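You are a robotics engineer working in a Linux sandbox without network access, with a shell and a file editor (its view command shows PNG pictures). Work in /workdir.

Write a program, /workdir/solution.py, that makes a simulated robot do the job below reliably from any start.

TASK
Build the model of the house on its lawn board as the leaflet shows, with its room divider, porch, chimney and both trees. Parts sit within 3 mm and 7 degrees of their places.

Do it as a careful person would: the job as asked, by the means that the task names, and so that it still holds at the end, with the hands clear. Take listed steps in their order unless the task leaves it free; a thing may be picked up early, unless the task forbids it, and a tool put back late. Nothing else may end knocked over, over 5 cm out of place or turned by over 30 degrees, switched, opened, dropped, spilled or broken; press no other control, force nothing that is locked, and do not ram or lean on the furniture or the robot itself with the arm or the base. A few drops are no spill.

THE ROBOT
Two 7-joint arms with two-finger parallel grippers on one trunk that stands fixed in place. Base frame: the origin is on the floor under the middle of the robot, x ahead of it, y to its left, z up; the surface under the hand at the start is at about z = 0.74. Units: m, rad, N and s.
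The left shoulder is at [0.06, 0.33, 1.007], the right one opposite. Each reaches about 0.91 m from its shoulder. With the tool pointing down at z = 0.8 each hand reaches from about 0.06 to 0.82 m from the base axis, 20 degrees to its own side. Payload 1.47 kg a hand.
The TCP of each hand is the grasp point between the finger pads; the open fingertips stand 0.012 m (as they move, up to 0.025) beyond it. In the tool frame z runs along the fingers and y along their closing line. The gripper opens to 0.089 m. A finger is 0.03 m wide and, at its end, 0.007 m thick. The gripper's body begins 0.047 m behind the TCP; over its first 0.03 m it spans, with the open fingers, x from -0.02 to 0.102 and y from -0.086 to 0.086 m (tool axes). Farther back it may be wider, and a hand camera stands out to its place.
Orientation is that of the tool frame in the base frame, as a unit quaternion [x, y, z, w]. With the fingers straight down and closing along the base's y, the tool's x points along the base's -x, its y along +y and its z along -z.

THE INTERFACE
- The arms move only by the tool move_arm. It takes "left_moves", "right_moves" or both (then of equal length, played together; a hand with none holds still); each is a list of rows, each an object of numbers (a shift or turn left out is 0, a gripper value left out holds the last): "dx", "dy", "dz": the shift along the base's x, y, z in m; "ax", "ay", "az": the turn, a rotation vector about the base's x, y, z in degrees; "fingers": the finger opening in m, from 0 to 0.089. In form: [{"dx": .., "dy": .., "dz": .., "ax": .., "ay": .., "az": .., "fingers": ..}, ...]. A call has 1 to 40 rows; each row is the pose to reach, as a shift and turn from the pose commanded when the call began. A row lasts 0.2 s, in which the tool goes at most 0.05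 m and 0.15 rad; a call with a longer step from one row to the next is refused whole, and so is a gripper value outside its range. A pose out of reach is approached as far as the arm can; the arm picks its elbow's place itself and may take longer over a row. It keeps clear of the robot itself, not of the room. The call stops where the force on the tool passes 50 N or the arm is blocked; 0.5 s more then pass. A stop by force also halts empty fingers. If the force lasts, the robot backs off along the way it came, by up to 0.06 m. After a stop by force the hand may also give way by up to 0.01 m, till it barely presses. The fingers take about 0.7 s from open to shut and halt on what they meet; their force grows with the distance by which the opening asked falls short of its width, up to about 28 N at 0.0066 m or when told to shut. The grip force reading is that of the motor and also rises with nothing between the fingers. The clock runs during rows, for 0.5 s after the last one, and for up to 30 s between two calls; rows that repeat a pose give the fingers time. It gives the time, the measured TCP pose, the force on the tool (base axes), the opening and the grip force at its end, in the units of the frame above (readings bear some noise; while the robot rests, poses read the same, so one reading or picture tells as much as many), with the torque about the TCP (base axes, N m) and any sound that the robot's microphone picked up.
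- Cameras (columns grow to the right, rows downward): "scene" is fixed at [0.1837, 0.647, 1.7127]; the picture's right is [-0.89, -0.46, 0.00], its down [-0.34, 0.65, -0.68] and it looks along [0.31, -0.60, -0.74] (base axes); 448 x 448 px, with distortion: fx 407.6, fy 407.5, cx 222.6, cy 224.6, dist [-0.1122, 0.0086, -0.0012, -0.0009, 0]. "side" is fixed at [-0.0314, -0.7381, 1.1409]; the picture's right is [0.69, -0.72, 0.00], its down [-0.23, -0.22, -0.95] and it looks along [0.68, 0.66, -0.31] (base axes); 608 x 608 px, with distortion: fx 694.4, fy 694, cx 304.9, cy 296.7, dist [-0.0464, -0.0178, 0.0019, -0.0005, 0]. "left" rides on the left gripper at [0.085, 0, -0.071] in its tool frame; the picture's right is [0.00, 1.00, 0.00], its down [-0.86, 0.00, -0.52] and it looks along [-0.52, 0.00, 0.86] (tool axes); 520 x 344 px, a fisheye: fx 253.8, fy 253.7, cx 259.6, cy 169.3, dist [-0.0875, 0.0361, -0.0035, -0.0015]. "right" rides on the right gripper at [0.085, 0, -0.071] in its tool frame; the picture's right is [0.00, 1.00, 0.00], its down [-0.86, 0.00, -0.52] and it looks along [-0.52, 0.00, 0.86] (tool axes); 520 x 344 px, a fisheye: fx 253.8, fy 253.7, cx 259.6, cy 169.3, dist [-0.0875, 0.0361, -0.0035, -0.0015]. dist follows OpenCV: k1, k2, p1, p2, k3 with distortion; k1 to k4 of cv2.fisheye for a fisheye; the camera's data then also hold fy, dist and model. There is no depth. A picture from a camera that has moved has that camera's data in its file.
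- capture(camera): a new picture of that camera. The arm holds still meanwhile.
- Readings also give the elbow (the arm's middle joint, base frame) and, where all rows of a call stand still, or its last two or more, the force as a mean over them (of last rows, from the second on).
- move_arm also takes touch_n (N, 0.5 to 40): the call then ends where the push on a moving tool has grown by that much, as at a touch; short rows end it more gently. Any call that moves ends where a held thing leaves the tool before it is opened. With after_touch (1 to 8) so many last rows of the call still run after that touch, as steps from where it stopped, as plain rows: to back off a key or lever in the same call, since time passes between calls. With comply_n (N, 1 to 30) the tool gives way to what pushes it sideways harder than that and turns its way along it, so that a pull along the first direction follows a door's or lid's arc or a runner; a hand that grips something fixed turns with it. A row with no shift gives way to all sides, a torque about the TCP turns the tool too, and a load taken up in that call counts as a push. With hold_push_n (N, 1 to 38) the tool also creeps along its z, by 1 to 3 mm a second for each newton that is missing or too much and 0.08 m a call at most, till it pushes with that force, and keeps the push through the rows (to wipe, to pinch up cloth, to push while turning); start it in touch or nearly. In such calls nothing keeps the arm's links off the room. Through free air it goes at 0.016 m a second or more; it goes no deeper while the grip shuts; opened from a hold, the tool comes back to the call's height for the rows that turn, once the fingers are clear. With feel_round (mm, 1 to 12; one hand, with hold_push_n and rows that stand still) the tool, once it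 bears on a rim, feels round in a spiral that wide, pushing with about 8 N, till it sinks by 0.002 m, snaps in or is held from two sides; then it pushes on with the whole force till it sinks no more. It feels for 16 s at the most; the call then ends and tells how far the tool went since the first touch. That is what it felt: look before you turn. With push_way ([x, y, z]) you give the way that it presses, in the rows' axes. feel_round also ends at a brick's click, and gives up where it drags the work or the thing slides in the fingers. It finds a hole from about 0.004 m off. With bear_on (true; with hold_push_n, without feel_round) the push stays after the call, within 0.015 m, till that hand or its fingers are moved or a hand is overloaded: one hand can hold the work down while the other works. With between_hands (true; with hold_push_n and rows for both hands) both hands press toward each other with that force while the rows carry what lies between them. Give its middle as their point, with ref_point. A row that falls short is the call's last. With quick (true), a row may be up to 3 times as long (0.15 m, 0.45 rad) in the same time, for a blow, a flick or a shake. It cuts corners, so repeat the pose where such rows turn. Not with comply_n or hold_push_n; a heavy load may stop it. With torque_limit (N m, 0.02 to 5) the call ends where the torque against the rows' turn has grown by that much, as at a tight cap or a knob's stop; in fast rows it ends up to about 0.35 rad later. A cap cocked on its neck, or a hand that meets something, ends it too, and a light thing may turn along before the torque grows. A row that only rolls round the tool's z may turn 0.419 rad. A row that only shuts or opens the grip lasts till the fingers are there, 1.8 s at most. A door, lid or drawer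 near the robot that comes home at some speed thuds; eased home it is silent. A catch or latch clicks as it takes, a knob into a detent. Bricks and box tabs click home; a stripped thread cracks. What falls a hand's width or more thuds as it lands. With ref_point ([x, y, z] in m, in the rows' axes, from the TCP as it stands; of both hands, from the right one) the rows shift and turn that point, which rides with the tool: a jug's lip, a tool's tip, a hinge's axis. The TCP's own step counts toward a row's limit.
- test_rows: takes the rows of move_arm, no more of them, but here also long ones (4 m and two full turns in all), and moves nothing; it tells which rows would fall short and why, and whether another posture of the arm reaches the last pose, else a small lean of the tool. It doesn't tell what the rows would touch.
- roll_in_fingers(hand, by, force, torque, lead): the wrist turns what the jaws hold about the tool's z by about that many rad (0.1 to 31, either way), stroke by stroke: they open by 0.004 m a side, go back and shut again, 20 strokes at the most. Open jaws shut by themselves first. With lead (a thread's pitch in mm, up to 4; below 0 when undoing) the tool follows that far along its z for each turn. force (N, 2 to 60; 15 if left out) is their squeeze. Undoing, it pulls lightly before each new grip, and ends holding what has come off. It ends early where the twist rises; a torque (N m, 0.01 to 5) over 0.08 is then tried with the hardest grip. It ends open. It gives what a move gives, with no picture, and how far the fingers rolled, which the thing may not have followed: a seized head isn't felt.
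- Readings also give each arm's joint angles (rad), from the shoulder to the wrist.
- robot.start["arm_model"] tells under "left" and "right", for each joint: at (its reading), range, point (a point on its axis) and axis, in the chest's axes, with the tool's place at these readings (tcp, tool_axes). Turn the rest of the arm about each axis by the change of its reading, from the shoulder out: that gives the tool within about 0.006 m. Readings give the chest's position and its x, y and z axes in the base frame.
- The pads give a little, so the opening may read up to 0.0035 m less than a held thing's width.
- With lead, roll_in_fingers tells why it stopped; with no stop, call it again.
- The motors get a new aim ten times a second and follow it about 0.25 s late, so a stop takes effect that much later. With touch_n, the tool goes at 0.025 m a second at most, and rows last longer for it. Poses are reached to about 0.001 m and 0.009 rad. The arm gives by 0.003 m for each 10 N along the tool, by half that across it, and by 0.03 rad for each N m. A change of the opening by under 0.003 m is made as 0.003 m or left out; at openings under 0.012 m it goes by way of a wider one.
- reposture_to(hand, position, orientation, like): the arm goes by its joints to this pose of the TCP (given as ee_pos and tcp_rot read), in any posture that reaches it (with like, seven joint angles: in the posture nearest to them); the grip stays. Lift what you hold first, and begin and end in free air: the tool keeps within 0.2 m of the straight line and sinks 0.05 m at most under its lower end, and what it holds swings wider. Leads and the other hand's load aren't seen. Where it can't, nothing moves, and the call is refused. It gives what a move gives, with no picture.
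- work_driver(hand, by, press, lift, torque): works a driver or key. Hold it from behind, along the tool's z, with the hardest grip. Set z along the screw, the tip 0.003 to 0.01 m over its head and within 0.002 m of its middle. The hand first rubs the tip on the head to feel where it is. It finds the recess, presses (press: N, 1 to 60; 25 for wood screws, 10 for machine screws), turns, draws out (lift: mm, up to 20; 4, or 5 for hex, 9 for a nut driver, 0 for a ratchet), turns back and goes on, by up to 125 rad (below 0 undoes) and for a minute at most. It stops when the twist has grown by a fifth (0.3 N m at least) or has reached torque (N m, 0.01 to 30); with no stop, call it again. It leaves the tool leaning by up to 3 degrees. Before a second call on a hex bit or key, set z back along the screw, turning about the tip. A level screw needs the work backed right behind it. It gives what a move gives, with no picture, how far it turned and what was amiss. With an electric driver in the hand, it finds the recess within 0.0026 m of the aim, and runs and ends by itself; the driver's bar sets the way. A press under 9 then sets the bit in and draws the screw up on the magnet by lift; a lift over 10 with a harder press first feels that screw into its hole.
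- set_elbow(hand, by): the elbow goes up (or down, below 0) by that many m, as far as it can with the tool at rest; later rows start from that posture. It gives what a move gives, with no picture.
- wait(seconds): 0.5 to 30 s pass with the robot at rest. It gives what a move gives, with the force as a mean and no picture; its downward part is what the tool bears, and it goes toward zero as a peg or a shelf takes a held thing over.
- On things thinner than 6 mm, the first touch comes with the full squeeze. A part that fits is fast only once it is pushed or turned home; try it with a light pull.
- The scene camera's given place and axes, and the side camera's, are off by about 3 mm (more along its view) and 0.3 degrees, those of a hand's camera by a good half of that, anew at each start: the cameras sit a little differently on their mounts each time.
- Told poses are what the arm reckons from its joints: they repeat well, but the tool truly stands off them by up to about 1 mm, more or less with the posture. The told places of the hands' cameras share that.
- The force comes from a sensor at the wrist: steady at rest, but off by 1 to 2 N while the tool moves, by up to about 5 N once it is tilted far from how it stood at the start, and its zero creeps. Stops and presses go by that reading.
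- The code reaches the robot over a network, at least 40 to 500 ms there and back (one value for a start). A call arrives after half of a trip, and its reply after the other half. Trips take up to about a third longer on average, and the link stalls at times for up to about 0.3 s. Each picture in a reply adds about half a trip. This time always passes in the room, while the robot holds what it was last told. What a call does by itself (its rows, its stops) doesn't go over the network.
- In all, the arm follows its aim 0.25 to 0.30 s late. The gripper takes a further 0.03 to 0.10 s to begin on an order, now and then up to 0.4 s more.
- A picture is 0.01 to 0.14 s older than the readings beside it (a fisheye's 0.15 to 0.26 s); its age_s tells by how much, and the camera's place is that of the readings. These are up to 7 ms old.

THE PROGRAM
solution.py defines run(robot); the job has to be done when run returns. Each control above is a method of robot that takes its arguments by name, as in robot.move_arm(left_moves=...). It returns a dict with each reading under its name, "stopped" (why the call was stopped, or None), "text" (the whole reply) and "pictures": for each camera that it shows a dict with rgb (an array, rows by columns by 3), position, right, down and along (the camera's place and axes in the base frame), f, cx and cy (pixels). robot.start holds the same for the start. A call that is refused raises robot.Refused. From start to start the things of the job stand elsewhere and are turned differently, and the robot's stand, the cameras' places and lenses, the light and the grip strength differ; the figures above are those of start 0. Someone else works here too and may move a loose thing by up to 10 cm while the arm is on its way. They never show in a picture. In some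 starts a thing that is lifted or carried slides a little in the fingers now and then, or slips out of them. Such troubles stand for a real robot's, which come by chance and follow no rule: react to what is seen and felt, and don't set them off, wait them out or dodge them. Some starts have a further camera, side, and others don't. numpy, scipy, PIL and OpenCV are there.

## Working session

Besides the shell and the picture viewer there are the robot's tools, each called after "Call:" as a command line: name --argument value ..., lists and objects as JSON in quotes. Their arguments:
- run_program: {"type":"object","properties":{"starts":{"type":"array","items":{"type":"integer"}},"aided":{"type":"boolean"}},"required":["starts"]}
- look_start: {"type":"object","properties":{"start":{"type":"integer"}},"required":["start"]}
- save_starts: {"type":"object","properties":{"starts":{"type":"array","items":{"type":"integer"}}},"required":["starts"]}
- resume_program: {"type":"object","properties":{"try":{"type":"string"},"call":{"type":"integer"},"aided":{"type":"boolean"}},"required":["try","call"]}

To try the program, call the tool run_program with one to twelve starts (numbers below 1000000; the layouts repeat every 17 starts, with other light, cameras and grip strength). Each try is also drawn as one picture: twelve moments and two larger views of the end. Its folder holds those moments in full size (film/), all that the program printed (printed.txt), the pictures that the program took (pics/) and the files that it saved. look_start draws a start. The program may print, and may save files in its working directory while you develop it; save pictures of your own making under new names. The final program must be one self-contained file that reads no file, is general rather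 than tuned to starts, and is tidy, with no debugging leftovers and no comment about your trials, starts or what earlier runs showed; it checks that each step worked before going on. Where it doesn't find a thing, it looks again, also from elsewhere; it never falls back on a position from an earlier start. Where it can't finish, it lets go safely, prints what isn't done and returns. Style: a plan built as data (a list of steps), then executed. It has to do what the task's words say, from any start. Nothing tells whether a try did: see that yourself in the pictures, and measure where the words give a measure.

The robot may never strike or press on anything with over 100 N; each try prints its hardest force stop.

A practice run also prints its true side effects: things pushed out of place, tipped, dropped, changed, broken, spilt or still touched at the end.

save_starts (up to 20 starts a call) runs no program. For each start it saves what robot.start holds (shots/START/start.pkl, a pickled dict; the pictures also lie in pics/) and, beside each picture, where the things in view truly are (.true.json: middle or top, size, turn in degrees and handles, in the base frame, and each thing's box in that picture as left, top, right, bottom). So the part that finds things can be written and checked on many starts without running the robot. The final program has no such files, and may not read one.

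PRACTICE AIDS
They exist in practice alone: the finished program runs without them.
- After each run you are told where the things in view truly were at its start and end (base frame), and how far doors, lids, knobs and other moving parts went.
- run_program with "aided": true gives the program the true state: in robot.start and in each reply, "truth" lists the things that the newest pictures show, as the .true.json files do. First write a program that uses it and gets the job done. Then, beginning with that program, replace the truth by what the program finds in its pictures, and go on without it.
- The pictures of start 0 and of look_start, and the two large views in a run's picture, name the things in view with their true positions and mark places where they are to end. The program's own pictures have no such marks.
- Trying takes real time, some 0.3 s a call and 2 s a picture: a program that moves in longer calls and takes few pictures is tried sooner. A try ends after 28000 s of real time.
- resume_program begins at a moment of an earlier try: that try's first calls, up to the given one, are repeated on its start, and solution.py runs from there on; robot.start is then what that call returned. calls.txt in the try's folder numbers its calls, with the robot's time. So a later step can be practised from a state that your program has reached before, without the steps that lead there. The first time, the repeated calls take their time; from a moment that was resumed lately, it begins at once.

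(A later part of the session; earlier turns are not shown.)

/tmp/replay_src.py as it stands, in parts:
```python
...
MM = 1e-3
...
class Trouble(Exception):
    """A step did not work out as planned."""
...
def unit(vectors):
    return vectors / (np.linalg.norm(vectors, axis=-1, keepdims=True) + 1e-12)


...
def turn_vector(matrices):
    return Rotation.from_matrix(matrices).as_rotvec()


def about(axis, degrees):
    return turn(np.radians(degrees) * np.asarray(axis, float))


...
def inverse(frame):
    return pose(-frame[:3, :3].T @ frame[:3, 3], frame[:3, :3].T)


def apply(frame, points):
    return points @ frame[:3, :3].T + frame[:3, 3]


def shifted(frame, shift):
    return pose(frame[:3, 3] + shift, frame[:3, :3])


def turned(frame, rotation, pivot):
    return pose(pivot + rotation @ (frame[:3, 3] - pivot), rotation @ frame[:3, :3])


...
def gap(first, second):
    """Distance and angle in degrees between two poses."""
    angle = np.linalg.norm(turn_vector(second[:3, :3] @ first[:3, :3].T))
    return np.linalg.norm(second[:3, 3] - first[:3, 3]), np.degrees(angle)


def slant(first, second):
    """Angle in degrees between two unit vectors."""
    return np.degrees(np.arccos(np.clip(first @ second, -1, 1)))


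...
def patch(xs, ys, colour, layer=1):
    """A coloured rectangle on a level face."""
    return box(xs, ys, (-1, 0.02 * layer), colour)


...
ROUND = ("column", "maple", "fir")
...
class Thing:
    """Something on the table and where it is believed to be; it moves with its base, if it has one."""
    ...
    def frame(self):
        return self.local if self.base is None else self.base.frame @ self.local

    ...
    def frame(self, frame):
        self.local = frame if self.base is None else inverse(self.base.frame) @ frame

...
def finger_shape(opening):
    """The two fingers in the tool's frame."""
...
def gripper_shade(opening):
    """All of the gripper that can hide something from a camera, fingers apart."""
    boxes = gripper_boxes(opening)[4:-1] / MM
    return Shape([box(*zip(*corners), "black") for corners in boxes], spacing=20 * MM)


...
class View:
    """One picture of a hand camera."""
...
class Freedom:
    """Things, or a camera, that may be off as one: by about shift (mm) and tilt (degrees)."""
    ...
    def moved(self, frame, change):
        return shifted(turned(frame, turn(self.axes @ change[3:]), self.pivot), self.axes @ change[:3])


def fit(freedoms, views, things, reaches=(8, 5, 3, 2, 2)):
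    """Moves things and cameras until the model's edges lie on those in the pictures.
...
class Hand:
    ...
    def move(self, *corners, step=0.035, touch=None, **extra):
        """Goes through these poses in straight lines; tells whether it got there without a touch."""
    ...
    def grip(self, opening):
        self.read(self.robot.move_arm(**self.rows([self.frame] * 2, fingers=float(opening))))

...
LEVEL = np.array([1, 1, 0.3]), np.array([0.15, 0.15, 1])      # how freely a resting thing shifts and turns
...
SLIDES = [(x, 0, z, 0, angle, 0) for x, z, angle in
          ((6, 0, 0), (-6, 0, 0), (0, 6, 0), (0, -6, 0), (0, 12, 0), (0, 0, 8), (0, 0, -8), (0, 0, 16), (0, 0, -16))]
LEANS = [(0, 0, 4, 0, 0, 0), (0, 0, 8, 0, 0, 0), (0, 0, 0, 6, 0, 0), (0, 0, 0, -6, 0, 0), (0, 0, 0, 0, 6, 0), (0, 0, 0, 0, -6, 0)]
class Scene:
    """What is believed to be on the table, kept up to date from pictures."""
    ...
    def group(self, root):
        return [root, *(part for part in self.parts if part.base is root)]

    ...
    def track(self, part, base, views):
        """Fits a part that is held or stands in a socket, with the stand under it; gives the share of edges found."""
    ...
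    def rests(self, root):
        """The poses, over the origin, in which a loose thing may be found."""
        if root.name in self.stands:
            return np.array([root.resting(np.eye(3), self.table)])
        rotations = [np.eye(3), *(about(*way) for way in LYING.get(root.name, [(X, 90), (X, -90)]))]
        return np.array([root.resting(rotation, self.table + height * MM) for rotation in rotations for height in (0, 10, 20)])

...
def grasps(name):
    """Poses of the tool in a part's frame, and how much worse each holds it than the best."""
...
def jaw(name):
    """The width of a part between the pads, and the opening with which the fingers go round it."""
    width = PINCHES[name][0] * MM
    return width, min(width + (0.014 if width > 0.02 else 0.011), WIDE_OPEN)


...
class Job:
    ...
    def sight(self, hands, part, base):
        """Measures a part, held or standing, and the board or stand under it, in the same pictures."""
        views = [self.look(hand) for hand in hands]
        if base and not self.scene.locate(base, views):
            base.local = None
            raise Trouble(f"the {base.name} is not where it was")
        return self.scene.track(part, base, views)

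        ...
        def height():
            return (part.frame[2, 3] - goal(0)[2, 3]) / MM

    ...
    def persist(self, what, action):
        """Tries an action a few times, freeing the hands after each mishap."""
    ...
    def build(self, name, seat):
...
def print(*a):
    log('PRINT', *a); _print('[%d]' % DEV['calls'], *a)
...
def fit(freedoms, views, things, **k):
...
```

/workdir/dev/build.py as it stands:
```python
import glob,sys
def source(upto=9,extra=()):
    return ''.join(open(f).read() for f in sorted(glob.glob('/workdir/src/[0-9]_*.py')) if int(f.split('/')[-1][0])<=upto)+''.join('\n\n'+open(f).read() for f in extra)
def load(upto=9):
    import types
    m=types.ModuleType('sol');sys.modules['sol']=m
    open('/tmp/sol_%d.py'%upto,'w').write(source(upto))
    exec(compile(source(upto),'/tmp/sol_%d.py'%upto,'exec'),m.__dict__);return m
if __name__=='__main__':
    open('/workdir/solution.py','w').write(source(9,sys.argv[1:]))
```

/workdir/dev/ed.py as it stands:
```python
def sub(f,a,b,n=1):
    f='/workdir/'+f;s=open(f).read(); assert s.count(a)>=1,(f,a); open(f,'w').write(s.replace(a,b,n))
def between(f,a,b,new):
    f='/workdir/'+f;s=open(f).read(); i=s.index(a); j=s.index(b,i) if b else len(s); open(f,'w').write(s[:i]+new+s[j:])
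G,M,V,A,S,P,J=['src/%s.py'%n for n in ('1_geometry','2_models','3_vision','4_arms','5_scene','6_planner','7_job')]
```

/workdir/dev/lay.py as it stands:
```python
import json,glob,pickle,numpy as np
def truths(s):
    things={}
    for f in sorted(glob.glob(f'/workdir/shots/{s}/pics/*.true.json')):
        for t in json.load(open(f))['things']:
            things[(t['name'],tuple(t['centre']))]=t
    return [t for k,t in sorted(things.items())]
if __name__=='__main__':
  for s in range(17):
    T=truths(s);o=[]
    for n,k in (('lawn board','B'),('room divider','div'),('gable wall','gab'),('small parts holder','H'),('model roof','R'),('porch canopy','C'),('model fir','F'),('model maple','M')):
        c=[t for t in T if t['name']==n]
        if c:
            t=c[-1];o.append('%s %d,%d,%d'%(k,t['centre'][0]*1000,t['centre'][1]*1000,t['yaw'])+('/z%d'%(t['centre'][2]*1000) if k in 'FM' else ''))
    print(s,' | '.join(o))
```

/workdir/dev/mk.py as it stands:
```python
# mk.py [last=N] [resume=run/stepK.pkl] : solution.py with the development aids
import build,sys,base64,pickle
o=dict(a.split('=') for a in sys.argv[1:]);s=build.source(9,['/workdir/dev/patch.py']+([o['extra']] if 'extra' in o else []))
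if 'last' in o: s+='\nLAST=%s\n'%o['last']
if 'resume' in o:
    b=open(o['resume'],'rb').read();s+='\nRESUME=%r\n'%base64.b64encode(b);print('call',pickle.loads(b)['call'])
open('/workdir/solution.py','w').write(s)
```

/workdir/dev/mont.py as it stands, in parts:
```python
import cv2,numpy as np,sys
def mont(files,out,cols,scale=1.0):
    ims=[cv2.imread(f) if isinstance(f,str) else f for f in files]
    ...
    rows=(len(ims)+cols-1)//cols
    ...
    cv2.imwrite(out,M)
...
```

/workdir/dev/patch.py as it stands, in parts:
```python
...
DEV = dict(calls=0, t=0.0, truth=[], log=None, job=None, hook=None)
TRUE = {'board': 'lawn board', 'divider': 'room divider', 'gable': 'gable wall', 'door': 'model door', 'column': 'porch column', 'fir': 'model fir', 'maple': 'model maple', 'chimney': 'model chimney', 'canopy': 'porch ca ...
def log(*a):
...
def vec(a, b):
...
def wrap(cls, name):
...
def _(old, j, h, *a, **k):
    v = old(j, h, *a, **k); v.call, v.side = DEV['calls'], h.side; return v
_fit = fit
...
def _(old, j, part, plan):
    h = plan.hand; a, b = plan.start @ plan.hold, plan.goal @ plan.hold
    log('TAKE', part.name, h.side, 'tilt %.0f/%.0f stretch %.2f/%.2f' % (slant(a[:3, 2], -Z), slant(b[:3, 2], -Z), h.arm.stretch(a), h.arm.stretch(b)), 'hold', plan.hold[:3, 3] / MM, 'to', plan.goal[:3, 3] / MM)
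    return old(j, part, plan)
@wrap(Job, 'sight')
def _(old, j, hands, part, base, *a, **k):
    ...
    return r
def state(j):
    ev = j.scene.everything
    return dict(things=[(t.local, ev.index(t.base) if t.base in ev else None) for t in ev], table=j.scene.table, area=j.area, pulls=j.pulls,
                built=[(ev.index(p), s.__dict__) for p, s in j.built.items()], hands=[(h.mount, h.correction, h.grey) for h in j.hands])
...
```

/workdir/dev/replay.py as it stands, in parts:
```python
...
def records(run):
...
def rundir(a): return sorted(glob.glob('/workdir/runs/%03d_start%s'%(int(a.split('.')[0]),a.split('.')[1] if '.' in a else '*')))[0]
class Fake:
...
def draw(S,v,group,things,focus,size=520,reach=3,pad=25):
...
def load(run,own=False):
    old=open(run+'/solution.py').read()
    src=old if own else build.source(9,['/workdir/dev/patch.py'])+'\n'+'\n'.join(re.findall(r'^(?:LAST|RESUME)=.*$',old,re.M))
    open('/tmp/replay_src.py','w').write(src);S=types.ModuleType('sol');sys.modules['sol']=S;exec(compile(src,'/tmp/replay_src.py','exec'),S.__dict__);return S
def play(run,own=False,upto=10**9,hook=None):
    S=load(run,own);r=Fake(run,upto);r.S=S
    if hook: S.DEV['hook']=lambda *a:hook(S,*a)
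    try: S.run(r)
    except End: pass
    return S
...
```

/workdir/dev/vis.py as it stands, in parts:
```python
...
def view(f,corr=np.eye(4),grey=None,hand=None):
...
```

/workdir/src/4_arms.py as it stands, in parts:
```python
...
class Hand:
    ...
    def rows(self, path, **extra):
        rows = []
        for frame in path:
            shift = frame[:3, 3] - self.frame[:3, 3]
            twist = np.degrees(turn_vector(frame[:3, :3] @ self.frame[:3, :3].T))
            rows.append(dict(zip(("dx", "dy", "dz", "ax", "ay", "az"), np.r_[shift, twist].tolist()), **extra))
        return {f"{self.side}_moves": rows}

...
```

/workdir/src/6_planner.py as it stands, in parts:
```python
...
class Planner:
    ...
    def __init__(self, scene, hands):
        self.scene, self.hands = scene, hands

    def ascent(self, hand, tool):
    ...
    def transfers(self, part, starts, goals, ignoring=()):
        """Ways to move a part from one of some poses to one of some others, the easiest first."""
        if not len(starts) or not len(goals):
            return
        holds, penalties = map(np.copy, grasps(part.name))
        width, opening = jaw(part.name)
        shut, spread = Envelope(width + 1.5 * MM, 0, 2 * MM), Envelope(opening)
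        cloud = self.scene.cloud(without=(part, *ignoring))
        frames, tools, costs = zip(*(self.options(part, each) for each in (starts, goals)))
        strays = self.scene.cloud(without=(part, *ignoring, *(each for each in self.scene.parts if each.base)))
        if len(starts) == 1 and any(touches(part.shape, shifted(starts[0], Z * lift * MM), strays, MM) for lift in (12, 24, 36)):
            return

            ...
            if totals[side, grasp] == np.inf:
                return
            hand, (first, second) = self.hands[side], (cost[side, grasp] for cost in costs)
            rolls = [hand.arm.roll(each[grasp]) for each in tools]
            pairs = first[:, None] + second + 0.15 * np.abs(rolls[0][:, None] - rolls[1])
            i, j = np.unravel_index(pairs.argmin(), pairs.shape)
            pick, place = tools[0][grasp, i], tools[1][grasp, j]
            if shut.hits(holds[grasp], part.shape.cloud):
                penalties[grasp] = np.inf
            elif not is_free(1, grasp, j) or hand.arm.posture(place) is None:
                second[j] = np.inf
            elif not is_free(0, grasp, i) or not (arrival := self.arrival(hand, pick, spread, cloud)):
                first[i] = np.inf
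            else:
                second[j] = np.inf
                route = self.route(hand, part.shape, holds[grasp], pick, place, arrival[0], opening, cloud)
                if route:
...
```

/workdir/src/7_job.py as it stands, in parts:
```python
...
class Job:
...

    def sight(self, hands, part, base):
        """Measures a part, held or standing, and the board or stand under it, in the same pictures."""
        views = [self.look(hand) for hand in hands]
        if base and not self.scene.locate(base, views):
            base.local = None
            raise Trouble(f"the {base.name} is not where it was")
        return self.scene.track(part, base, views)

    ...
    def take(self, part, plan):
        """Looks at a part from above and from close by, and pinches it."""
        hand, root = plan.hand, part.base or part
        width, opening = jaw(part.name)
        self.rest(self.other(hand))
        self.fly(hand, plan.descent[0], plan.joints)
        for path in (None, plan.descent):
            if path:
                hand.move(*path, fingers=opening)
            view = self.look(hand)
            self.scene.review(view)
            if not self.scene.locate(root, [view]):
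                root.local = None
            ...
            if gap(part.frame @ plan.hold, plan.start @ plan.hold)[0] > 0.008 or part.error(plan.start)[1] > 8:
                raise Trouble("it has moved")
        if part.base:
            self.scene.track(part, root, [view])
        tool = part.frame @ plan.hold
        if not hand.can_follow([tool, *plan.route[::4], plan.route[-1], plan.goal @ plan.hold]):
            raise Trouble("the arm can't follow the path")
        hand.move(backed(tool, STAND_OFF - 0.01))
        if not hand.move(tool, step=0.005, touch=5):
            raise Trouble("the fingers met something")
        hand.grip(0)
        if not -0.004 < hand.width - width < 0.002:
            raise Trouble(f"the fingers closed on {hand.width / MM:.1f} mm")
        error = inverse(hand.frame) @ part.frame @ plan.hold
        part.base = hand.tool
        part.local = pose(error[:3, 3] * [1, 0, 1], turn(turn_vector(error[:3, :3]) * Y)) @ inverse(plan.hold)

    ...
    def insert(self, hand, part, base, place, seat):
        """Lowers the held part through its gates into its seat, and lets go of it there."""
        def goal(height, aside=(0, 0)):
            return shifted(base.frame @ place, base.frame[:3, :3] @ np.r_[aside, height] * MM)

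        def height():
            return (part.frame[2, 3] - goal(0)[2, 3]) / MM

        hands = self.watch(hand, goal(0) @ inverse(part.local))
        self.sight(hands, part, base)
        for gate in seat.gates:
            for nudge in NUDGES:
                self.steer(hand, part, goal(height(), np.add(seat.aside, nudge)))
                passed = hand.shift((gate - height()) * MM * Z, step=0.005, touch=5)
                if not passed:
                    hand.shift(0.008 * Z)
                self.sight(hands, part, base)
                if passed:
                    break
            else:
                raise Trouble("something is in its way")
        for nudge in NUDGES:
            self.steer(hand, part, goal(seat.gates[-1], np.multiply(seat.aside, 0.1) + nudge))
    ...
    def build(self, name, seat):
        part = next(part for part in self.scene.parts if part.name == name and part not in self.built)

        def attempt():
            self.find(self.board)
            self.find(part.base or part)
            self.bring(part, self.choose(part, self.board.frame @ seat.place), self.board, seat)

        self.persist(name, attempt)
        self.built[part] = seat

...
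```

View /workdir/view/a.png

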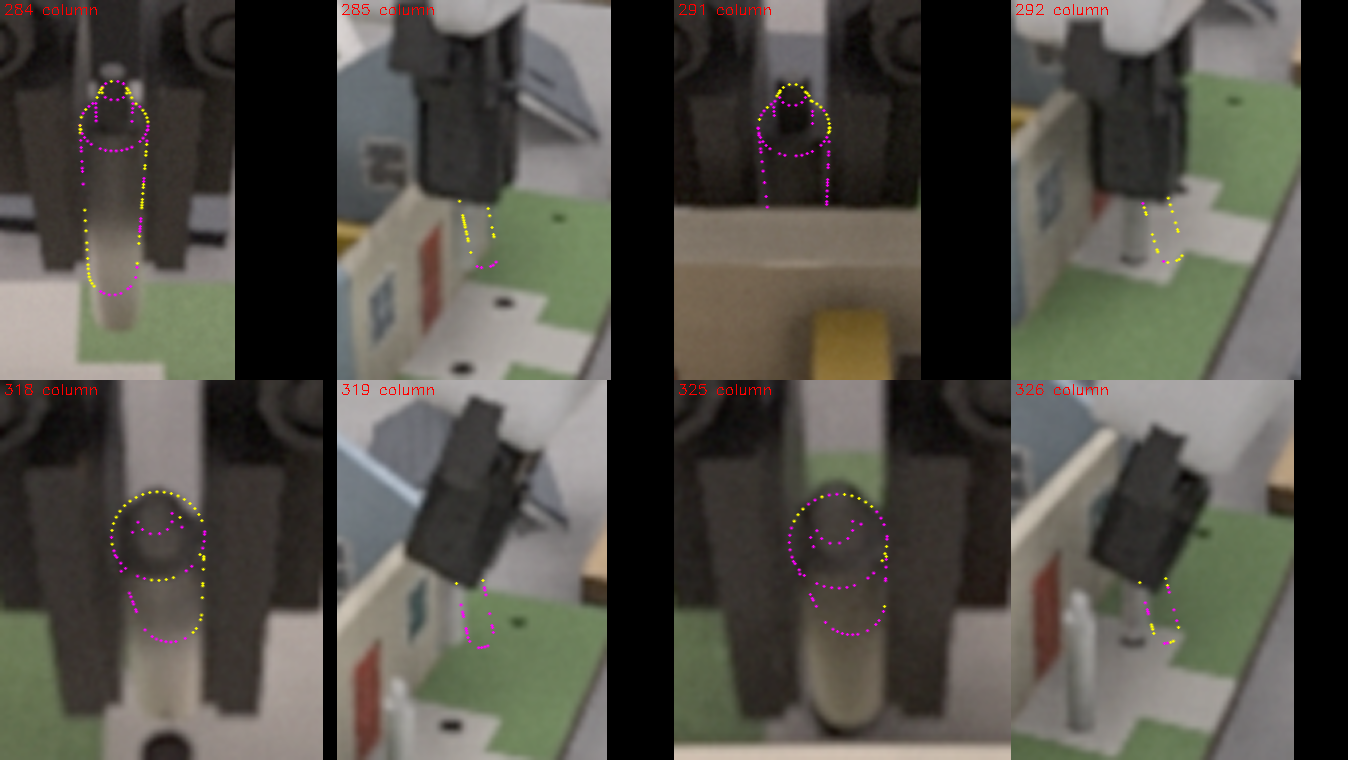

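```bash
cd /workdir/dev; python3 - <<'EOF'
from ed import *
sub('dev/patch.py','def state(j):','''@wrap(Scene, 'track')
def _(old, s, part, base, views, *a, **k):
    ev = s.everything; held = part.base.name == 'tool'
    if held and DEV.get('grasp', (None,))[0] is not part: DEV['grasp'] = (part, part.local)
    if not held: DEV['grasp'] = (None,)
    rec = dict(part=ev.index(part), base=ev.index(base) if base else None, table=s.table, tool=part.base.frame if held else None, grasp=DEV['grasp'][-1], truth=DEV['truth'],
               things=[(t.local, ev.index(t.base) if t.base in ev else None) for t in ev],
               views=[dict(call=v.call, side=v.side, frame=v.frame, grey=v.grey, focal=v.focal, centre=v.centre, distortion=v.distortion, hands=v.hands) for v in views])
    with open(DEV.get('sightfile', 'sights.pkl'), 'ab') as f: pickle.dump(rec, f)
    r = old(s, part, base, views, *a, **k)
    c = [t for t in DEV['truth'] if t['name'] == TRUE.get(part.name, part.name)]
    if held and c:
        t = min(c, key=lambda t: np.linalg.norm(t['centre'] - part.middle)); g = DEV['grasp'][1]
        log('  inhand', part.name, 'true', (apply(inverse(part.base.frame), np.array(t['centre'])) - apply(g, part.shape.middle)) / MM,
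            'est', (apply(part.local, part.shape.middle) - apply(g, part.shape.middle)) / MM, vec(g, part.local)[3:], 'tilt', t['tilt'], '%.0f' % slant((part.base.frame @ g)[:3, 2], Z))
    return r
def state(j):''')
sub('dev/patch.py',"v.call, v.side = DEV['calls'], h.side; return v","v.call, v.side, v.hands = DEV['calls'], h.side, [(e.frame, e.width) for e in j.hands]; return v")
sub('dev/patch.py',"    return old(j, part, plan)\n","    DEV['grasp'] = (None,)\n    return old(j, part, plan)\n")
sub('dev/replay.py',"    S=load(run,own);r=Fake(run,upto);r.S=S\n","    S=load(run,own);r=Fake(run,upto);r.S=S;S.DEV['sightfile']=os.environ.get('SIGHTS','/tmp/sights.pkl')\n")
EOF
mkdir -p /workdir/data; rm -f ../data/*; (for s in 0 2 6; do SIGHTS=/workdir/data/011_start$s.pkl OMP_NUM_THREADS=1 python3 replay.py 11.$s upto=$([ $s = 0 ] && echo 600 || echo 300) | tail -1; done &  for s in 8 11; do SIGHTS=/workdir/data/011_start$s.pkl OMP_NUM_THREADS=1 python3 replay.py 11.$s upto=$([ $s = 8 ] && echo 700 || echo 320)| tail -1; done; wait); ls -la ../data
```

```text
[598] The house is built.
[682] The house is built.
total 1948
drwxr-xr-x  2 agent agent   4096 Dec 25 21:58 .
drwxr-xr-x 10 agent agent   4096 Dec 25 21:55 ..
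-rw-r--r--  1 agent agent 490881 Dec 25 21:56 011_start0.pkl
-rw-r--r--  1 agent agent 289656 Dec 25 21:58 011_start11.pkl
-rw-r--r--  1 agent agent 269647 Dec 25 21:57 011_start2.pkl
-rw-r--r--  1 agent agent 269879 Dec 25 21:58 011_start6.pkl
-rw-r--r--  1 agent agent 660752 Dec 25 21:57 011_start8.pkl
```

```bash
cd /workdir; grep -A7 "STEP 6" runs/011_start10/log.txt | cut -c1-200;  grep "test_rows" runs/011_start*/log.txt | cut -c1-420 | head -8; awk '/STEP 14/{f=1} /STEP 15/{f=0} f' runs/011_start0/log.txt | grep -E "sight|move.* (5|7|12)$" | cut -c1-170;  awk '/STEP 14/{f=1} /STEP 15/{f=0} f' runs/011_start8/log.txt | grep -E "sight|move.* (5|7|12)$" | cut -c1-170
```

```text
 132   200 STEP 6 build window wall real 182 cpu 28
 132   200 TAKE window wall left tilt 20/20 stretch 0.79/0.91 hold [ 7.4  0.  85.3] to [656.  -51.5 752.4]
 133   203   move r by [ 0.   0.  25.2] err [ 0.8 -0.3  0.1 -0.   0.  -0.1] F [0.3, -0.2, -0.1] w88.7 
 134   205   repo r [ 300. -500. 1018.] err [-0.3 -0.4  0.4  0.  -0.2 -0.2] like [-0.9 -0.5  0.   2.4  0.4  1.5  0.9] got [-0.9 -0.5 -0.   2.4  0.4  1.5  0.9]
 135   206   move l by [  0.   0. 123.] err [-0.2  0.3  0.4 -0.1 -0.1 -0.1] F [0.3, 0.1, 0.2] w18.4 
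 136   212   repo l [664.3 225.9 998. ] err [-0.1 -0.4  0.1 -0.2  0.2  0. ] like [ 0.3  0.4  0.   1.5 -0.4  1.2 -1.7] got [ 0.3  0.4  0.   1.5 -0.4  1.2 -1.7]
 137   212   fit [137] rack [ 1.2  2.   0.1 -0.2  0.  -0. ] [551 669] c0.81 true[0.4 0.9 1.5] t0
 138   215   move l by [   0.7    0.1 -119.1] err [ 0.7  0.  -0.5 -0.1  0.1  0. ] F [-0.2, -0.1, 0.2] w18.4 
runs/011_start10/log.txt: 140   215    text test_rows left hand would fall short: row 9 (row 9: the arm is stretched; short by 0.05 m and 5.306 rad; another posture of the arm reaches the last pose)
runs/011_start10/log.txt: 148   224    text test_rows left hand would fall short: row 9 (row 9: the arm is stretched; short by 0.05 m and 5.288 rad; another posture of the arm reaches the last pose)
runs/011_start10/log.txt: 156   235    text test_rows left hand would fall short: row 9 (row 9: the arm is stretched; short by 0.051 m and 5.288 rad; another posture of the arm reaches the last pose)
runs/011_start10/log.txt: 164   245    text test_rows left hand would fall short: row 9 (row 9: the arm is stretched; short by 0.05 m and 5.323 rad; another posture of the arm reaches the last pose)
runs/011_start10/log.txt: 172   255    text test_rows left hand would fall short: row 9 (row 9: the arm is stretched; short by 0.051 m and 5.306 rad; another posture of the arm reaches the last pose)
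runs/011_start10/log.txt: 180   265    text test_rows left hand would fall short: row 9 (row 9: the arm is stretched; short by 0.05 m and 5.323 rad; another posture of the arm reaches the last pose)
 437   653   move r by [  4.9  -0.5 -34.3] err [-0.5 -0.3  0.   0.3  0.  -0. ] F [-0.3, -0.1, 0.3] w36.5 5
 444   663  sight 0.86 chimney on board [ 52.7  55.5 141.7] lean [-0.3 -0.2] yaw 0.1 true[-2.3  0.3 -0.4] t0
 446   669   move r by [  0.    0.  -40.8] err [-0.3  0.2  0.8  0.  -0.1 -0.1] F [-0.3, 0.0, 0.2] w22.0 5
 448   669  sight 0.86 chimney on board [ 50.1  51.9 101. ] lean [-0.1  0.3] yaw 0.1 true[-2.4  0.6  0.1] t1
 454   682   move r by [  0.    0.  -97.5] err [ 0.1 -0.3  0.5  0.   0.   0. ] F [-0.3, 0.0, 0.2] w22.0 5
 456   682  sight 0.70 chimney on board [49.3 54.6  4.2] lean [ 0.1 -0.9] yaw 0.1 true[-1.2  0.2 -0.8] t0
 461   691   move r by [  0.    0.  -13.3] err [ 0.6  0.6 10.1  0.   0.   0. ] F [0.0, -0.1, 1.0] w22.0 7
 463   691  sight 0.65 chimney on board [49.3 52.6 -0.7] lean [ 0.1 -0. ] yaw -0.1 true[-1.4  1.3 -0.6] t2
 466   695  sight 0.67 chimney on board [49.7 51.3  6.1] lean [0.1 0.3] yaw -0.0 true[-1.5  1.7 -0.8] t2
 471   705   move r by [  0.    0.  -14.6] err [ 0.  -0.2  9.4  0.   0.   0. ] F [0.3, -0.3, 0.9] w22.0 7
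 473   705  sight 0.68 chimney on board [51.2 52.7 -0.8] lean [-0.5  0.1] yaw -0.1 true[-0.2  0.9 -0.7] t2
 476   709  sight 0.69 chimney on board [50.  51.6  6.5] lean [-0.5  0.4] yaw -0.0 true[-1.   1.  -0.6] t2
 478   716   move r by [  0.    0.  -14.2] err [ 0.6 -0.1  9.8  0.  -0.1 -0. ] F [-0.1, -0.3, 1.1] w22.0 7
 480   716  sight 0.66 chimney on board [50.8 51.7 -0.7] lean [-0.1  0.7] yaw 0.0 true[-1.5  1.3 -0.8] t2
 483   720  sight 0.70 chimney on board [51.  50.8  6. ] lean [-0.2  1.1] yaw 0.1 true[-0.8  1.1 -1.1] t2
 485   726   move r by [  0.    0.  -14.3] err [ 0.8  0.   1.5 -0.1 -0.4 -0. ] F [0.7, -0.9, 3.3] w22.0 7
 487   726  sight 0.45 chimney on board [49.4 54.3 -8.5] lean [-0.2 -0.4] yaw -0.0 true[-1.1  0.8 -0.6] t1
 491   732  sight 0.82 chimney on board [50.1 53.9 -7.9] lean [-0.5 -0.6] yaw 0.8 true[-2.   0.6 -0.2] t0
 559   707   move r by [  5.2   1.2 -34. ] err [-0.3  0.3 -0.1 -0.1 -0.1  0. ] F [0.4, 0.2, 0.0] w35.1 5
 566   716  sight 0.83 chimney on board [ 53.4  53.8 141.3] lean [-0.7 -0. ] yaw -0.1 true[-2.4  1.6  1.2] t1
 570   723   move r by [  0.   0. -40.] err [-0.2  0.  -0.   0.   0.   0. ] F [0.5, 0.5, -0.1] w21.9 5
 572   723  sight 0.85 chimney on board [ 48.7  51.5 101.3] lean [-0.4 -0. ] yaw -0.1 true[-1.5  1.8  1.1] t1
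 576   732   move r by [  0.    0.  -96.9] err [ 0.   0.3 -0.   0.   0.   0. ] F [0.7, 0.3, -0.6] w21.9 5
 578   732  sight 0.75 chimney on board [48.8 53.1  3.6] lean [ 0.1 -0.7] yaw -0.2 true[-1.6  1.2  1.2] t0
 583   741   move r by [  0.    0.  -14.4] err [ 0.5 -0.1  9.3  0.1  0.2  0. ] F [1.6, 0.0, 0.6] w21.9 7
 585   741  sight 0.74 chimney on board [49.  52.  -0.5] lean [-0.  -0.1] yaw 0.3 true[-0.6  0.6  0.4] t1
 588   744  sight 0.73 chimney on board [49.3 49.5  4.3] lean [-0.1  0.9] yaw 0.2 true[-1.5  0.7  0.4] t1
 593   752   move r by [  0.    0.  -14.5] err [ 0.4  0.1  7.6 -0.1  0.1 -0. ] F [1.8, -0.4, 0.5] w21.9 7
 595   752  sight 0.70 chimney on board [48.8 53.4 -0.8] lean [-0.1 -1. ] yaw 0.2 true[-1.3  1.   0.6] t0
 598   756  sight 0.68 chimney on board [49.3 50.9  3.2] lean [0.  0.2] yaw 0.2 true[-1.6  0.9  0.3] t0
 603   765   move r by [  0.    0.  -14.3] err [ 0.5 -0.3  6.8  0.   0.   0. ] F [1.5, 0.2, 0.2] w21.9 7
 604   767   move r by [ 0.   0.  -7.8] err [ 0.5 -0.9 -0.8 -0.2 -0.3 -0. ] F [3.4, -0.1, -0.4] w21.9 12
 606   767  sight 0.49 chimney on board [50.9 54.9 -8.5] lean [-0.4 -1.7] yaw -0.4 true[-1.4  1.1  1.4] t1
 610   773  sight 0.92 chimney on board [51.  53.3 -8.6] lean [ 0.2 -0.1] yaw -0.1 true[-1.9  1.3  0.9] t0
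```

```bash
cd /workdir/dev; cat > bench.py <<'EOF'
# recorded sights, rebuilt with the present code
import build,pickle,glob,os,cv2,numpy as np,sys,replay
np.set_printoptions(precision=1,suppress=True,linewidth=220)
S=build.load(7)
def recs(name):
    run='/workdir/runs/'+name;p=run+'/sights.pkl'
    f=open(p if os.path.exists(p) else '/workdir/data/%s.pkl'%name,'rb');out=[]
    R=replay.records(run);caps=[k for k,r in enumerate(R) if r[0]=='capture']
    pics=sorted((p for p in glob.glob(run+'/pics/*.png') if not os.path.basename(p).startswith('000_')),key=lambda p:int(os.path.basename(p).split('_')[0]))[-len(caps):]
    log0=int(open(run+'/log.txt').readline().split()[0]);off=max(log0-1,0) if log0 else 0
    pic={k+off:p for k,p in zip(caps,pics)}
    while True:
        try: r=pickle.load(f)
        except Exception: return out
        for v in r['views']: v['file']=pic[v['call']]
        r['run']=name;r['name']=S.Scene().everything[r['part']].name;r['call']=r['views'][0]['call'];out.append(r)
def rebuild(r):
    sc=S.Scene();ev=sc.everything;sc.table=r['table']
    for t,(l,b) in zip(ev,r['things']): t.local,t.base=l,None if b is None else ev[b]
    part=ev[r['part']]
    if r['tool'] is not None: part.base=S.Thing('tool',None,r['tool'])
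    views=[]
    for d in r['views']:
        v=S.View.__new__(S.View);v.__dict__.update({k:d[k] for k in ('frame','grey','focal','centre','distortion','call','side')})
        v.image=cv2.imread(d['file'])[...,::-1].astype(np.float32);v.table=sc.table;v._maps=None
        v.grippers=[t for f,w in d['hands'] for t in (S.Thing('fingers',S.finger_shape(round(w,3)),f),S.Thing('body',S.gripper_shade(round(w,3)),f))]
        views.append(v)
    return sc,part,None if r['base'] is None else ev[r['base']],views
def overlay(sc,part,views,size=380,pad=25):
    return [replay.draw(S,v,[part],sc.known,part,size,pad=pad) for v in views]
if __name__=='__main__':
    from mont import mont
    ims=[]
    for a in sys.argv[1:]:
        name,calls=a.split(':')
        for r in recs(os.path.basename(replay.rundir(name))):
            if str(r['call']) in calls.split(','):
                sc,part,base,views=rebuild(r);print(r['call'],part.name,sc.track(part,base,views));ims+=overlay(sc,part,views)
    mont(ims,'/workdir/view/a.png',4)
EOF
cat > b1.py <<'EOF'
from bench import *
for name in ['011_start0','011_start8','011_start2','011_start6','011_start11']:
    n=0;last=None
    for r in recs(name):
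        if r['tool'] is None: n=0;continue
        n+=1
        if r['name'] not in sys.argv[1].split(',') or n>3 or (r['name']=='column' and n>2): continue
        sc,part,base,views=rebuild(r);part.local=r['grasp'];S.SLIDES=[]
        a=sc.track(part,base,views);d=part.local@S.inverse(r['grasp'])
        print(name[4:],r['call'],part.name,'%.2f'%a,'foot',(part.local[:3,3]-r['grasp'][:3,3])*1e3,'rot',np.degrees(S.turn_vector(d[:3,:3])))
EOF
python3 b1.py column,door,chimney,maple,fir,canopy
```

```text
start0 82 door 0.72 foot [ 0.4 -0.1 -0.1] rot [ 0.1  2.6 -0.1]
start0 89 door 0.61 foot [ 0.3 -0.1  0.1] rot [ 0.1  1.7 -0.1]
start0 96 door 0.50 foot [-0.6 -0.3  0.4] rot [ 0.2 -0.5 -0.1]
start0 284 column 0.64 foot [ 0.   0.4 -0. ] rot [-0.5 -0.  -0. ]
start0 291 column 0.35 foot [ 0.5 -0.3  0.1] rot [0.3 0.5 0. ]
start0 318 column 0.69 foot [ 0.8 -0.3 -0. ] rot [ 0.3 -0.2  0. ]
start0 325 column 0.57 foot [ 1.4 -0.1  0.1] rot [ 0.   0.4 -0.1]
start0 353 canopy 0.87 foot [-0.2  0.1  0.2] rot [0.  0.3 0.1]
start0 360 canopy 0.86 foot [-0.2  0.   0.2] rot [-0.   0.1  0.1]
start0 367 canopy 0.85 foot [0.2 0.  0. ] rot [-0.1 -0.2 -0. ]
start0 443 chimney 0.86 foot [ 1.   0.7 -0.2] rot [-0.3  0.1 -0.1]
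start0 447 chimney 0.86 foot [0.9 0.5 0.2] rot [-0.3  0.1 -0. ]
start0 455 chimney 0.66 foot [ 2.5 -0.   0.5] rot [-0.   0.9 -0. ]
start0 507 maple 0.76 foot [ 0.6 -0.5 -0.5] rot [ 0.5 -0.5 -0.1]
start0 512 maple 0.66 foot [ 1.1 -0.4 -0.8] rot [ 0.5 -0.1 -0.1]
start0 519 maple 0.53 foot [ 0.6 -0.3 -0.7] rot [ 0.3 -0.5  0. ]
start0 575 fir 0.89 foot [ 0.9 -0.2  0.9] rot [0.4 0.4 0.1]
start0 582 fir 0.75 foot [ 1.1 -0.2  0.7] rot [0.4 0.5 0.1]
start0 589 fir 0.77 foot [ 0.9 -0.2  0.8] rot [0.4 0.4 0.1]
start8 70 door 0.84 foot [-0.4  0.   0.3] rot [-0.  0. -0.]
start8 77 door 0.76 foot [-0.2  0.1  0.1] rot [-0.   0.3  0. ]
start8 82 door 0.64 foot [-1.4 -0.   0.3] rot [ 0.1 -1.   0. ]
start8 271 column 0.72 foot [1.2 0.4 0.1] rot [-0.7  0.4 -0.1]
start8 277 column 0.53 foot [ 0.3 -0.   0. ] rot [0.  0.3 0. ]
start8 438 column 0.84 foot [ 0.5  0.2 -0.6] rot [-0.3 -0.7 -0.1]
start8 445 column 0.74 foot [ 0.6  0.3 -0.6] rot [-0.6  0.2  0. ]
start8 491 canopy 0.90 foot [ 0.5 -0.1  0.5] rot [ 0.1 -0.  -0.1]
start8 498 canopy 0.89 foot [ 0.5 -0.1  0.5] rot [ 0.1 -0.3 -0.1]
start8 505 canopy 0.90 foot [ 0.8 -0.1  0.4] rot [ 0.2 -0.7 -0. ]
start8 565 chimney 0.83 foot [1.1 2.1 0.4] rot [-0.9  0.1 -0.1]
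start8 571 chimney 0.84 foot [1.  1.9 0.6] rot [-0.8  0.2 -0.1]
start8 577 chimney 0.75 foot [2.7 1.1 1.1] rot [-0.4  0.9  0. ]
start8 626 maple 0.75 foot [ 0.6 -0.5  0.5] rot [0.6 0.7 0.1]
start8 633 maple 0.58 foot [ 0.3 -0.1  0.5] rot [0.1 0.4 0.1]
start8 639 maple 0.63 foot [-0.3 -0.3  0.5] rot [ 0.3 -0.5  0. ]
start8 661 fir 0.81 foot [-1.1 -0.5 -0.3] rot [ 0.4 -0.6  0.9]
start8 668 fir 0.73 foot [-0.3 -0.6 -0.7] rot [ 0.7 -0.1  0.7]
start8 673 fir 0.66 foot [-0.6 -0.5 -0.7] rot [ 0.5 -0.3  0.8]
start2 70 door 0.84 foot [-0.7 -0.   0.2] rot [ 0.4 -0.2  0.1]
start2 77 door 0.75 foot [-0.7 -0.   0.3] rot [ 0.2 -0.1 -0. ]
start2 84 door 0.66 foot [-1.1  0.1  0.5] rot [ 0.1 -0.3 -0. ]
start2 268 column 0.59 foot [-0.9  0.  -0.7] rot [-0.1  0.1  0.1]
start2 275 column 0.43 foot [ 0.3 -0.4 -0.7] rot [0.4 1.  0.2]
start6 69 door 0.81 foot [-0.2 -0.2 -0.4] rot [ 0.3 -0.2 -0.1]
start6 76 door 0.69 foot [-0.8 -0.2  0.2] rot [ 0.2 -0.2 -0. ]
start6 83 door 0.82 foot [-0.6 -0.1 -0. ] rot [ 0.2 -0.2 -0.1]
start6 276 column 0.65 foot [-0.2  0.3  0.4] rot [-0.5 -0.1  0. ]
start6 283 column 0.46 foot [ 0.5 -0.   0.2] rot [-0.   0.6  0. ]
start11 69 door 0.83 foot [-1.1 -0.1 -0.1] rot [-0.  -0.3 -0.1]
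start11 76 door 0.76 foot [ 0.6 -0.   0.3] rot [-0.   1.1 -0. ]
start11 83 door 0.57 foot [-1.2 -0.1 -0.2] rot [ 0.2 -0.7 -0.1]
start11 306 column 0.75 foot [ 0.2  0.3 -0.1] rot [-0.5  0.3  0. ]
start11 313 column 0.33 foot [ 0.9  0.1 -0.5] rot [-0.3  0.8  0. ]
```

```bash
cd /workdir/dev; python3 bench.py 11.8:571,577 11.0:447,455
```

```text
571 chimney 0.8454935622317596
577 chimney 0.7479674796747967
447 chimney 0.8577777777777778
455 chimney 0.696078431372549
```

View /workdir/view/a.png

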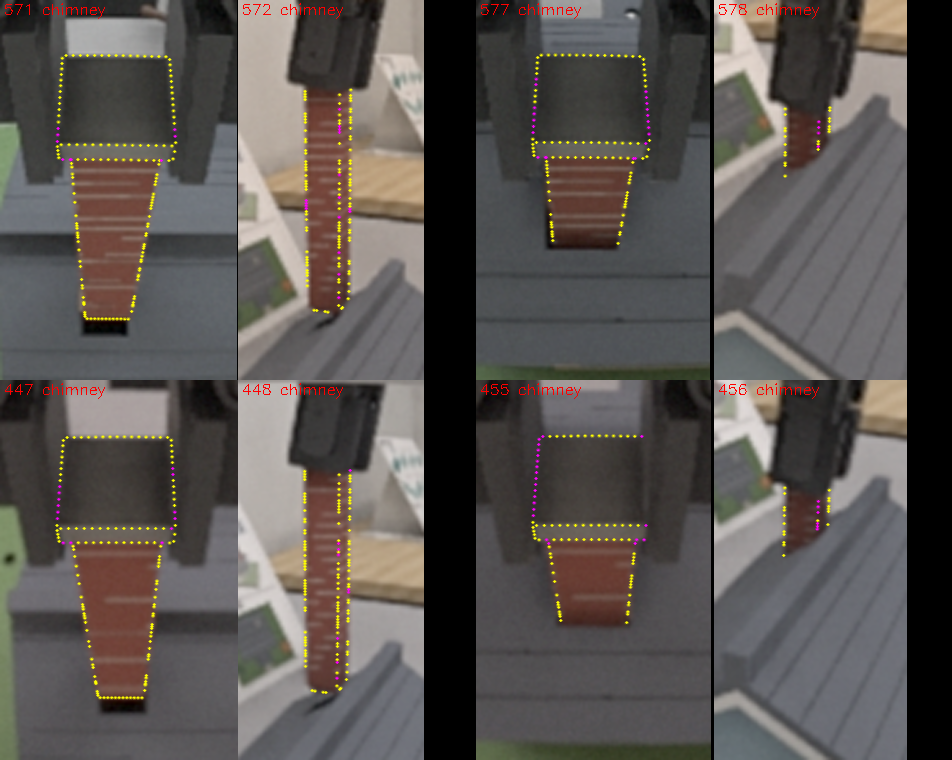

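```bash
cd /workdir/dev; python3 - <<'EOF'
from ed import *
between(S,'    def track(self','    def rests(self','''    def track(self, part, base, views, settled=False):
        """Fits a part that is held or stands in a socket, with the stand under it; gives the share of edges found.

        A settled part keeps nearly its pose, and any part its place in the fingers, unless another fits clearly better.
        """
        if part.base.name == "tool":
            tool, tilt = part.base.frame, 1.5 if part.name in ROUND else 0.5
            spreads, axes, pivot, jumps = ([1.5, 0.3, 1.5], [tilt, 1.5, tilt]), tool[:3, :3], apply(tool, 0.012 * Z), SLIDES
        else:
            spreads, axes, pivot, jumps = (1, 2), part.frame[:3, :3], part.frame[:3, 3], LEANS
        tight, usual, loose = (Freedom([part], *np.multiply(scale, spreads), axes, pivot) for scale in (0.1, 1, 2))
        others = [Freedom([view], 1.5, 0.3, pivot=view.origin) for view in views[1:]]
        if base:
            others.append(Freedom([each for each in self.group(base) if each is not part], 2 * LEVEL[0], LEVEL[1]))

        def agreement(freedoms, **options):
            found, sought = fit(freedoms, views, self.known, **options)[part]
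            return found / (sought + 5)

        before = part.frame
        trials = [(agreement([tight, *others], reaches=(6, 4, 2, 2)), part.frame)]
        trials.append((agreement([usual]) - (0.15 if settled else -0.05), part.frame))
        for jump in np.array(jumps) if max(trials[0][0], trials[1][0]) < 0.75 else ():
            part.frame = loose.moved(before, np.r_[jump[:3] * MM, np.radians(jump[3:])])
            trials.append((agreement([loose]) - 0.2, part.frame))
        self.trials = trials
        share, part.frame = max(trials, key=lambda trial: trial[0])
        return share

''')
EOF
cat > b2.py <<'EOF'
from bench import *
import time
for name in sys.argv[2].split(','):
    n=0
    for r in recs('011_start'+name):
        if r['tool'] is None: n=0;continue
        n+=1
        if r['name'] not in sys.argv[1].split(',') or n>3 or (r['name']=='column' and n>2): continue
        out=[];ref=None
        for j in [(0,0,0),(3,0,0),(0,4,0),(0,0,5),(0,0,-5),(-3,6,8),(0,0,-12)] if n<3 else [(0,0,0)]:
            sc,part,base,views=rebuild(r)
            part.local=S.turned(S.shifted(r['grasp'],np.array([j[0],0,-j[1]])*1e-3),S.about(S.Y,j[2]),S.Z*.012)
            t=time.time();a=sc.track(part,base,views,n>1)
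            if ref is None:
                ref=part.local;tr=[x[0] for x in sc.trials];out.append('%.2f %.2f %.2f foot%s %.1fs'%(tr[0],tr[1],max(tr[2:]+[0]),(ref-r['grasp'])[:3,3]*1e3,time.time()-t))
            else: out.append('%.1f'%(np.linalg.norm((part.local-ref)[:3,3])*1e3))
        print(name,r['call'],part.name,*out,flush=True)
EOF
export OMP_NUM_THREADS=1; python3 b2.py column,door,chimney,maple,fir 0,2 > /tmp/a.txt & python3 b2.py column,door,chimney,maple,fir 8,6,11 > /tmp/b.txt; wait; cat /tmp/a.txt /tmp/b.txt | sort -k3,3 -s
```

```text
0 443 chimney 0.86 0.93 0.00 foot[0.7 0.7 0.3] 0.5s 2.5 1.2 1.2 1.6 0.3 5.1
0 447 chimney 0.86 0.72 0.00 foot[0.2 0.  0.1] 0.5s 2.0 0.7 1.1 0.5 1.3 1.0
0 455 chimney 0.68 0.52 0.43 foot[ 0.1 -0.   0.1] 0.9s
8 565 chimney 0.62 0.90 0.00 foot[0.7 2.1 0.9] 0.4s 2.8 0.6 1.4 0.7 3.2 6.5
8 571 chimney 0.58 0.72 0.67 foot[0.6 1.9 1. ] 0.7s 0.8 1.0 0.9 0.5 0.5 0.6
8 577 chimney 0.40 0.55 0.60 foot[2.2 1.5 0.8] 0.8s
0 284 column 0.60 0.67 0.39 foot[ 0.   0.4 -0. ] 0.5s 0.5 3.5 2.7 1.6 6.0 8.3
0 291 column 0.33 0.21 0.16 foot[ 0. -0. -0.] 0.6s 1.0 11.8 4.0 4.0 10.9 9.5
0 318 column 0.66 0.75 0.00 foot[ 0.7 -0.3  0.1] 0.4s 2.5 3.2 2.4 0.9 4.5 0.5
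0 325 column 0.49 0.43 0.46 foot[ 0. -0.  0.] 0.6s 2.0 2.7 1.6 1.5 4.5 1.7
2 268 column 0.56 0.65 0.44 foot[-0.8  0.  -0.7] 0.6s 5.5 1.3 6.1 2.1 5.8 6.3
2 275 column 0.27 0.30 0.24 foot[ 0.1 -0.4 -0.9] 0.6s 1.3 13.2 4.2 7.0 4.7 11.8
8 271 column 0.64 0.73 0.46 foot[1.  0.4 0.1] 0.6s 1.2 3.2 2.5 3.1 7.1 10.4
8 277 column 0.51 0.36 0.57 foot[ 1.   1.7 -1.2] 0.6s 9.8 14.1 3.6 5.4 5.8 12.7
8 438 column 0.79 0.87 0.00 foot[ 0.5  0.2 -0.4] 0.4s 0.3 1.8 2.0 0.5 5.5 5.6
8 445 column 0.66 0.56 0.59 foot[ 0.1  0.  -0. ] 0.7s 1.8 2.3 3.9 0.7 0.8 2.0
6 276 column 0.64 0.70 0.42 foot[-0.1  0.3  0.4] 0.6s 2.1 4.2 3.8 2.9 6.4 8.8
6 283 column 0.48 0.32 0.48 foot[0. 0. 0.] 0.6s 10.5 13.7 10.9 16.6 7.2 11.2
11 306 column 0.74 0.81 0.00 foot[ 0.1  0.2 -0.2] 0.4s 1.3 2.9 2.7 2.6 5.3 6.4
11 313 column 0.35 0.21 0.32 foot[ 0.  0. -0.] 0.6s 12.6 4.0 4.0 12.0 6.5 1.9
0 82 door 0.77 0.83 0.00 foot[-0.5 -0.1  0.4] 0.2s 1.1 3.8 1.3 3.3 6.2 7.9
0 89 door 0.64 0.48 0.55 foot[ 0. -0.  0.] 0.3s 7.6 9.1 3.7 3.7 6.4 8.9
0 96 door 0.49 0.36 0.34 foot[ 0. -0.  0.] 0.3s
2 70 door 0.81 0.88 0.00 foot[-0.6 -0.   0.1] 0.2s 0.9 3.6 1.1 0.8 4.8 8.4
2 77 door 0.80 0.60 0.00 foot[-0.1  0.  -0.1] 0.2s 0.8 0.9 3.8 3.6 3.6 8.8
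2 84 door 0.76 0.54 0.00 foot[-0.1  0.  -0. ] 0.2s
8 70 door 0.84 0.89 0.00 foot[-0.3  0.   0.2] 0.2s 0.9 1.4 0.9 2.5 5.8 8.2
8 77 door 0.77 0.61 0.00 foot[-0.1  0.  -0. ] 0.2s 1.4 4.0 3.8 3.7 6.3 8.9
8 82 door 0.58 0.50 0.54 foot[-0.  0. -0.] 0.3s
6 69 door 0.84 0.87 0.00 foot[-0.2 -0.1 -0.3] 0.2s 0.8 3.7 1.2 1.2 5.6 8.6
6 76 door 0.69 0.54 0.52 foot[-0. -0. -0.] 0.4s 3.0 4.0 3.7 3.7 6.4 8.9
6 83 door 0.82 0.67 0.00 foot[-0.1 -0.  -0. ] 0.2s
11 69 door 0.75 0.88 0.00 foot[-1.  -0.1 -0.2] 0.2s 0.9 1.6 1.1 1.9 6.0 7.9
11 76 door 0.76 0.57 0.00 foot[ 0. -0.  0.] 0.2s 3.0 4.0 3.7 3.7 5.1 8.9
11 83 door 0.49 0.41 0.41 foot[-0. -0. -0.] 0.4s
0 575 fir 0.62 0.94 0.00 foot[ 0.9 -0.2  0.9] 0.6s 0.4 0.6 0.7 2.6 0.7 7.5
0 582 fir 0.50 0.60 0.56 foot[ 1.  -0.2  0.7] 1.0s 0.4 0.7 2.7 3.4 0.2 0.3
0 589 fir 0.46 0.61 0.56 foot[ 0.9 -0.2  0.8] 1.1s
8 661 fir 0.64 0.86 0.00 foot[-0.9 -0.5 -0.3] 0.6s 0.2 0.5 0.4 0.9 0.3 1.1
8 668 fir 0.54 0.58 0.55 foot[-0.4 -0.5 -0.6] 1.0s 0.4 0.7 0.7 0.5 0.4 0.3
8 673 fir 0.48 0.51 0.47 foot[-0.6 -0.5 -0.7] 1.0s
0 507 maple 0.72 0.81 0.00 foot[ 0.6 -0.4 -0.5] 0.5s 0.2 0.3 3.8 3.5 6.3 8.2
0 512 maple 0.63 0.50 0.44 foot[ 0. -0.  0.] 0.7s 1.6 1.8 3.9 3.9 4.9 9.4
0 519 maple 0.50 0.38 0.40 foot[ 0. -0.  0.] 0.7s
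8 626 maple 0.73 0.80 0.00 foot[ 0.5 -0.4  0.4] 0.4s 0.2 0.2 1.4 3.8 0.5 9.3
8 633 maple 0.56 0.40 0.40 foot[ 0.1 -0.   0.2] 0.7s 0.3 4.5 3.9 3.9 4.6 9.4
8 639 maple 0.61 0.49 0.44 foot[ 0.1 -0.   0.2] 0.7s
```

```bash
cd /workdir/dev; python3 - <<'EOF'
from ed import *
sub(S,'trials.append((agreement([loose]) - 0.2, part.frame))','trials.append((agreement([loose]) - 0.33, part.frame))')
sub(S,'max(trials[0][0], trials[1][0]) < 0.75','max(trials[0][0], trials[1][0]) < 0.6')
sub(J,'def sight(self, hands, part, base):','def sight(self, hands, part, base, settled=False):')
sub(J,'return self.scene.track(part, base, views)','return self.scene.track(part, base, views, settled)')
sub(J,'''                self.sight(hands, part, base)
                if passed:''','''                self.sight(hands, part, base, passed)
                if passed:''')
sub(J,'''            self.sight(hands, part, base)
            if height() < 1.5:
                break
            hand.shift((seat.gates[-1] - height() + 2) * MM * Z, step=0.005)
            self.sight(hands, part, base)
''','''            self.sight(hands, part, base, True)
            if height() < 1.5:
                break
            hand.shift((seat.gates[-1] - height() + 2) * MM * Z, step=0.005)
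            self.sight(hands, part, base, part.name == "chimney")
''')
sub(J,'''        if not hand.move(tool, step=0.005, touch=5):
            raise Trouble("the fingers met something")
        hand.grip(0)
''','''        if not hand.move(tool, step=0.005, touch=5):
            if gap(hand.frame, tool)[0] > 0.004:
                raise Trouble("the fingers met something")
            hand.shift(1.5 * MM * Z)
        hand.grip(0)
''')
sub(J,'''        hand, root = plan.hand, part.base or part
        width''','''        hand, root = plan.hand, part.base or part
        self.planner.tried.append((part, hand, plan.hold))
        width''')
sub(J,'''        self.persist(name, attempt)
        self.built''','''        self.planner.tried.clear()
        self.persist(name, attempt)
        self.built''')
sub(P,'''        self.scene, self.hands = scene, hands
''','''        self.scene, self.hands, self.tried = scene, hands, []
''')
sub(P,'''        width, opening = jaw(part.name)
        shut,''','''        penalties = np.array([penalties + sum(0.5 * (np.abs(holds - hold)[:, 2].max(axis=1) < 0.003)
                                              for *whose, hold in self.tried if whose == [part, hand])
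                              for hand in self.hands])
        width, opening = jaw(part.name)
        shut,''')
sub(P,'holds, penalties = map(np.copy, grasps(part.name))','holds, penalties = grasps(part.name)')
sub(P,'penalties[grasp] = np.inf','penalties[:, grasp] = np.inf')
sub(A,'''        rows = []
        for frame in path:
            shift = frame[:3, 3] - self.frame[:3, 3]
            twist = np.degrees(turn_vector(frame[:3, :3] @ self.frame[:3, :3].T))
''','''        rows, twist = [], np.zeros(3)
        for frame in path:
            shift = frame[:3, 3] - self.frame[:3, 3]
            short = np.degrees(turn_vector(frame[:3, :3] @ self.frame[:3, :3].T))
            twist = min(short, short - 360 * unit(short), key=lambda way: np.linalg.norm(way - twist))
''')
EOF
python3 mk.py; python3 sim.py 10
```

```text
10 window wall l t20/20 s0.80/0.93 z0.87 n30 | roof r t0/0 s0.77/0.87 z0.86 n30 | PARK fir l t1/1 s0.63/0.42 z0.80 n12[0.424 0.368] | fir l t51/50 s0.36/0.61 z0.80 n19
```

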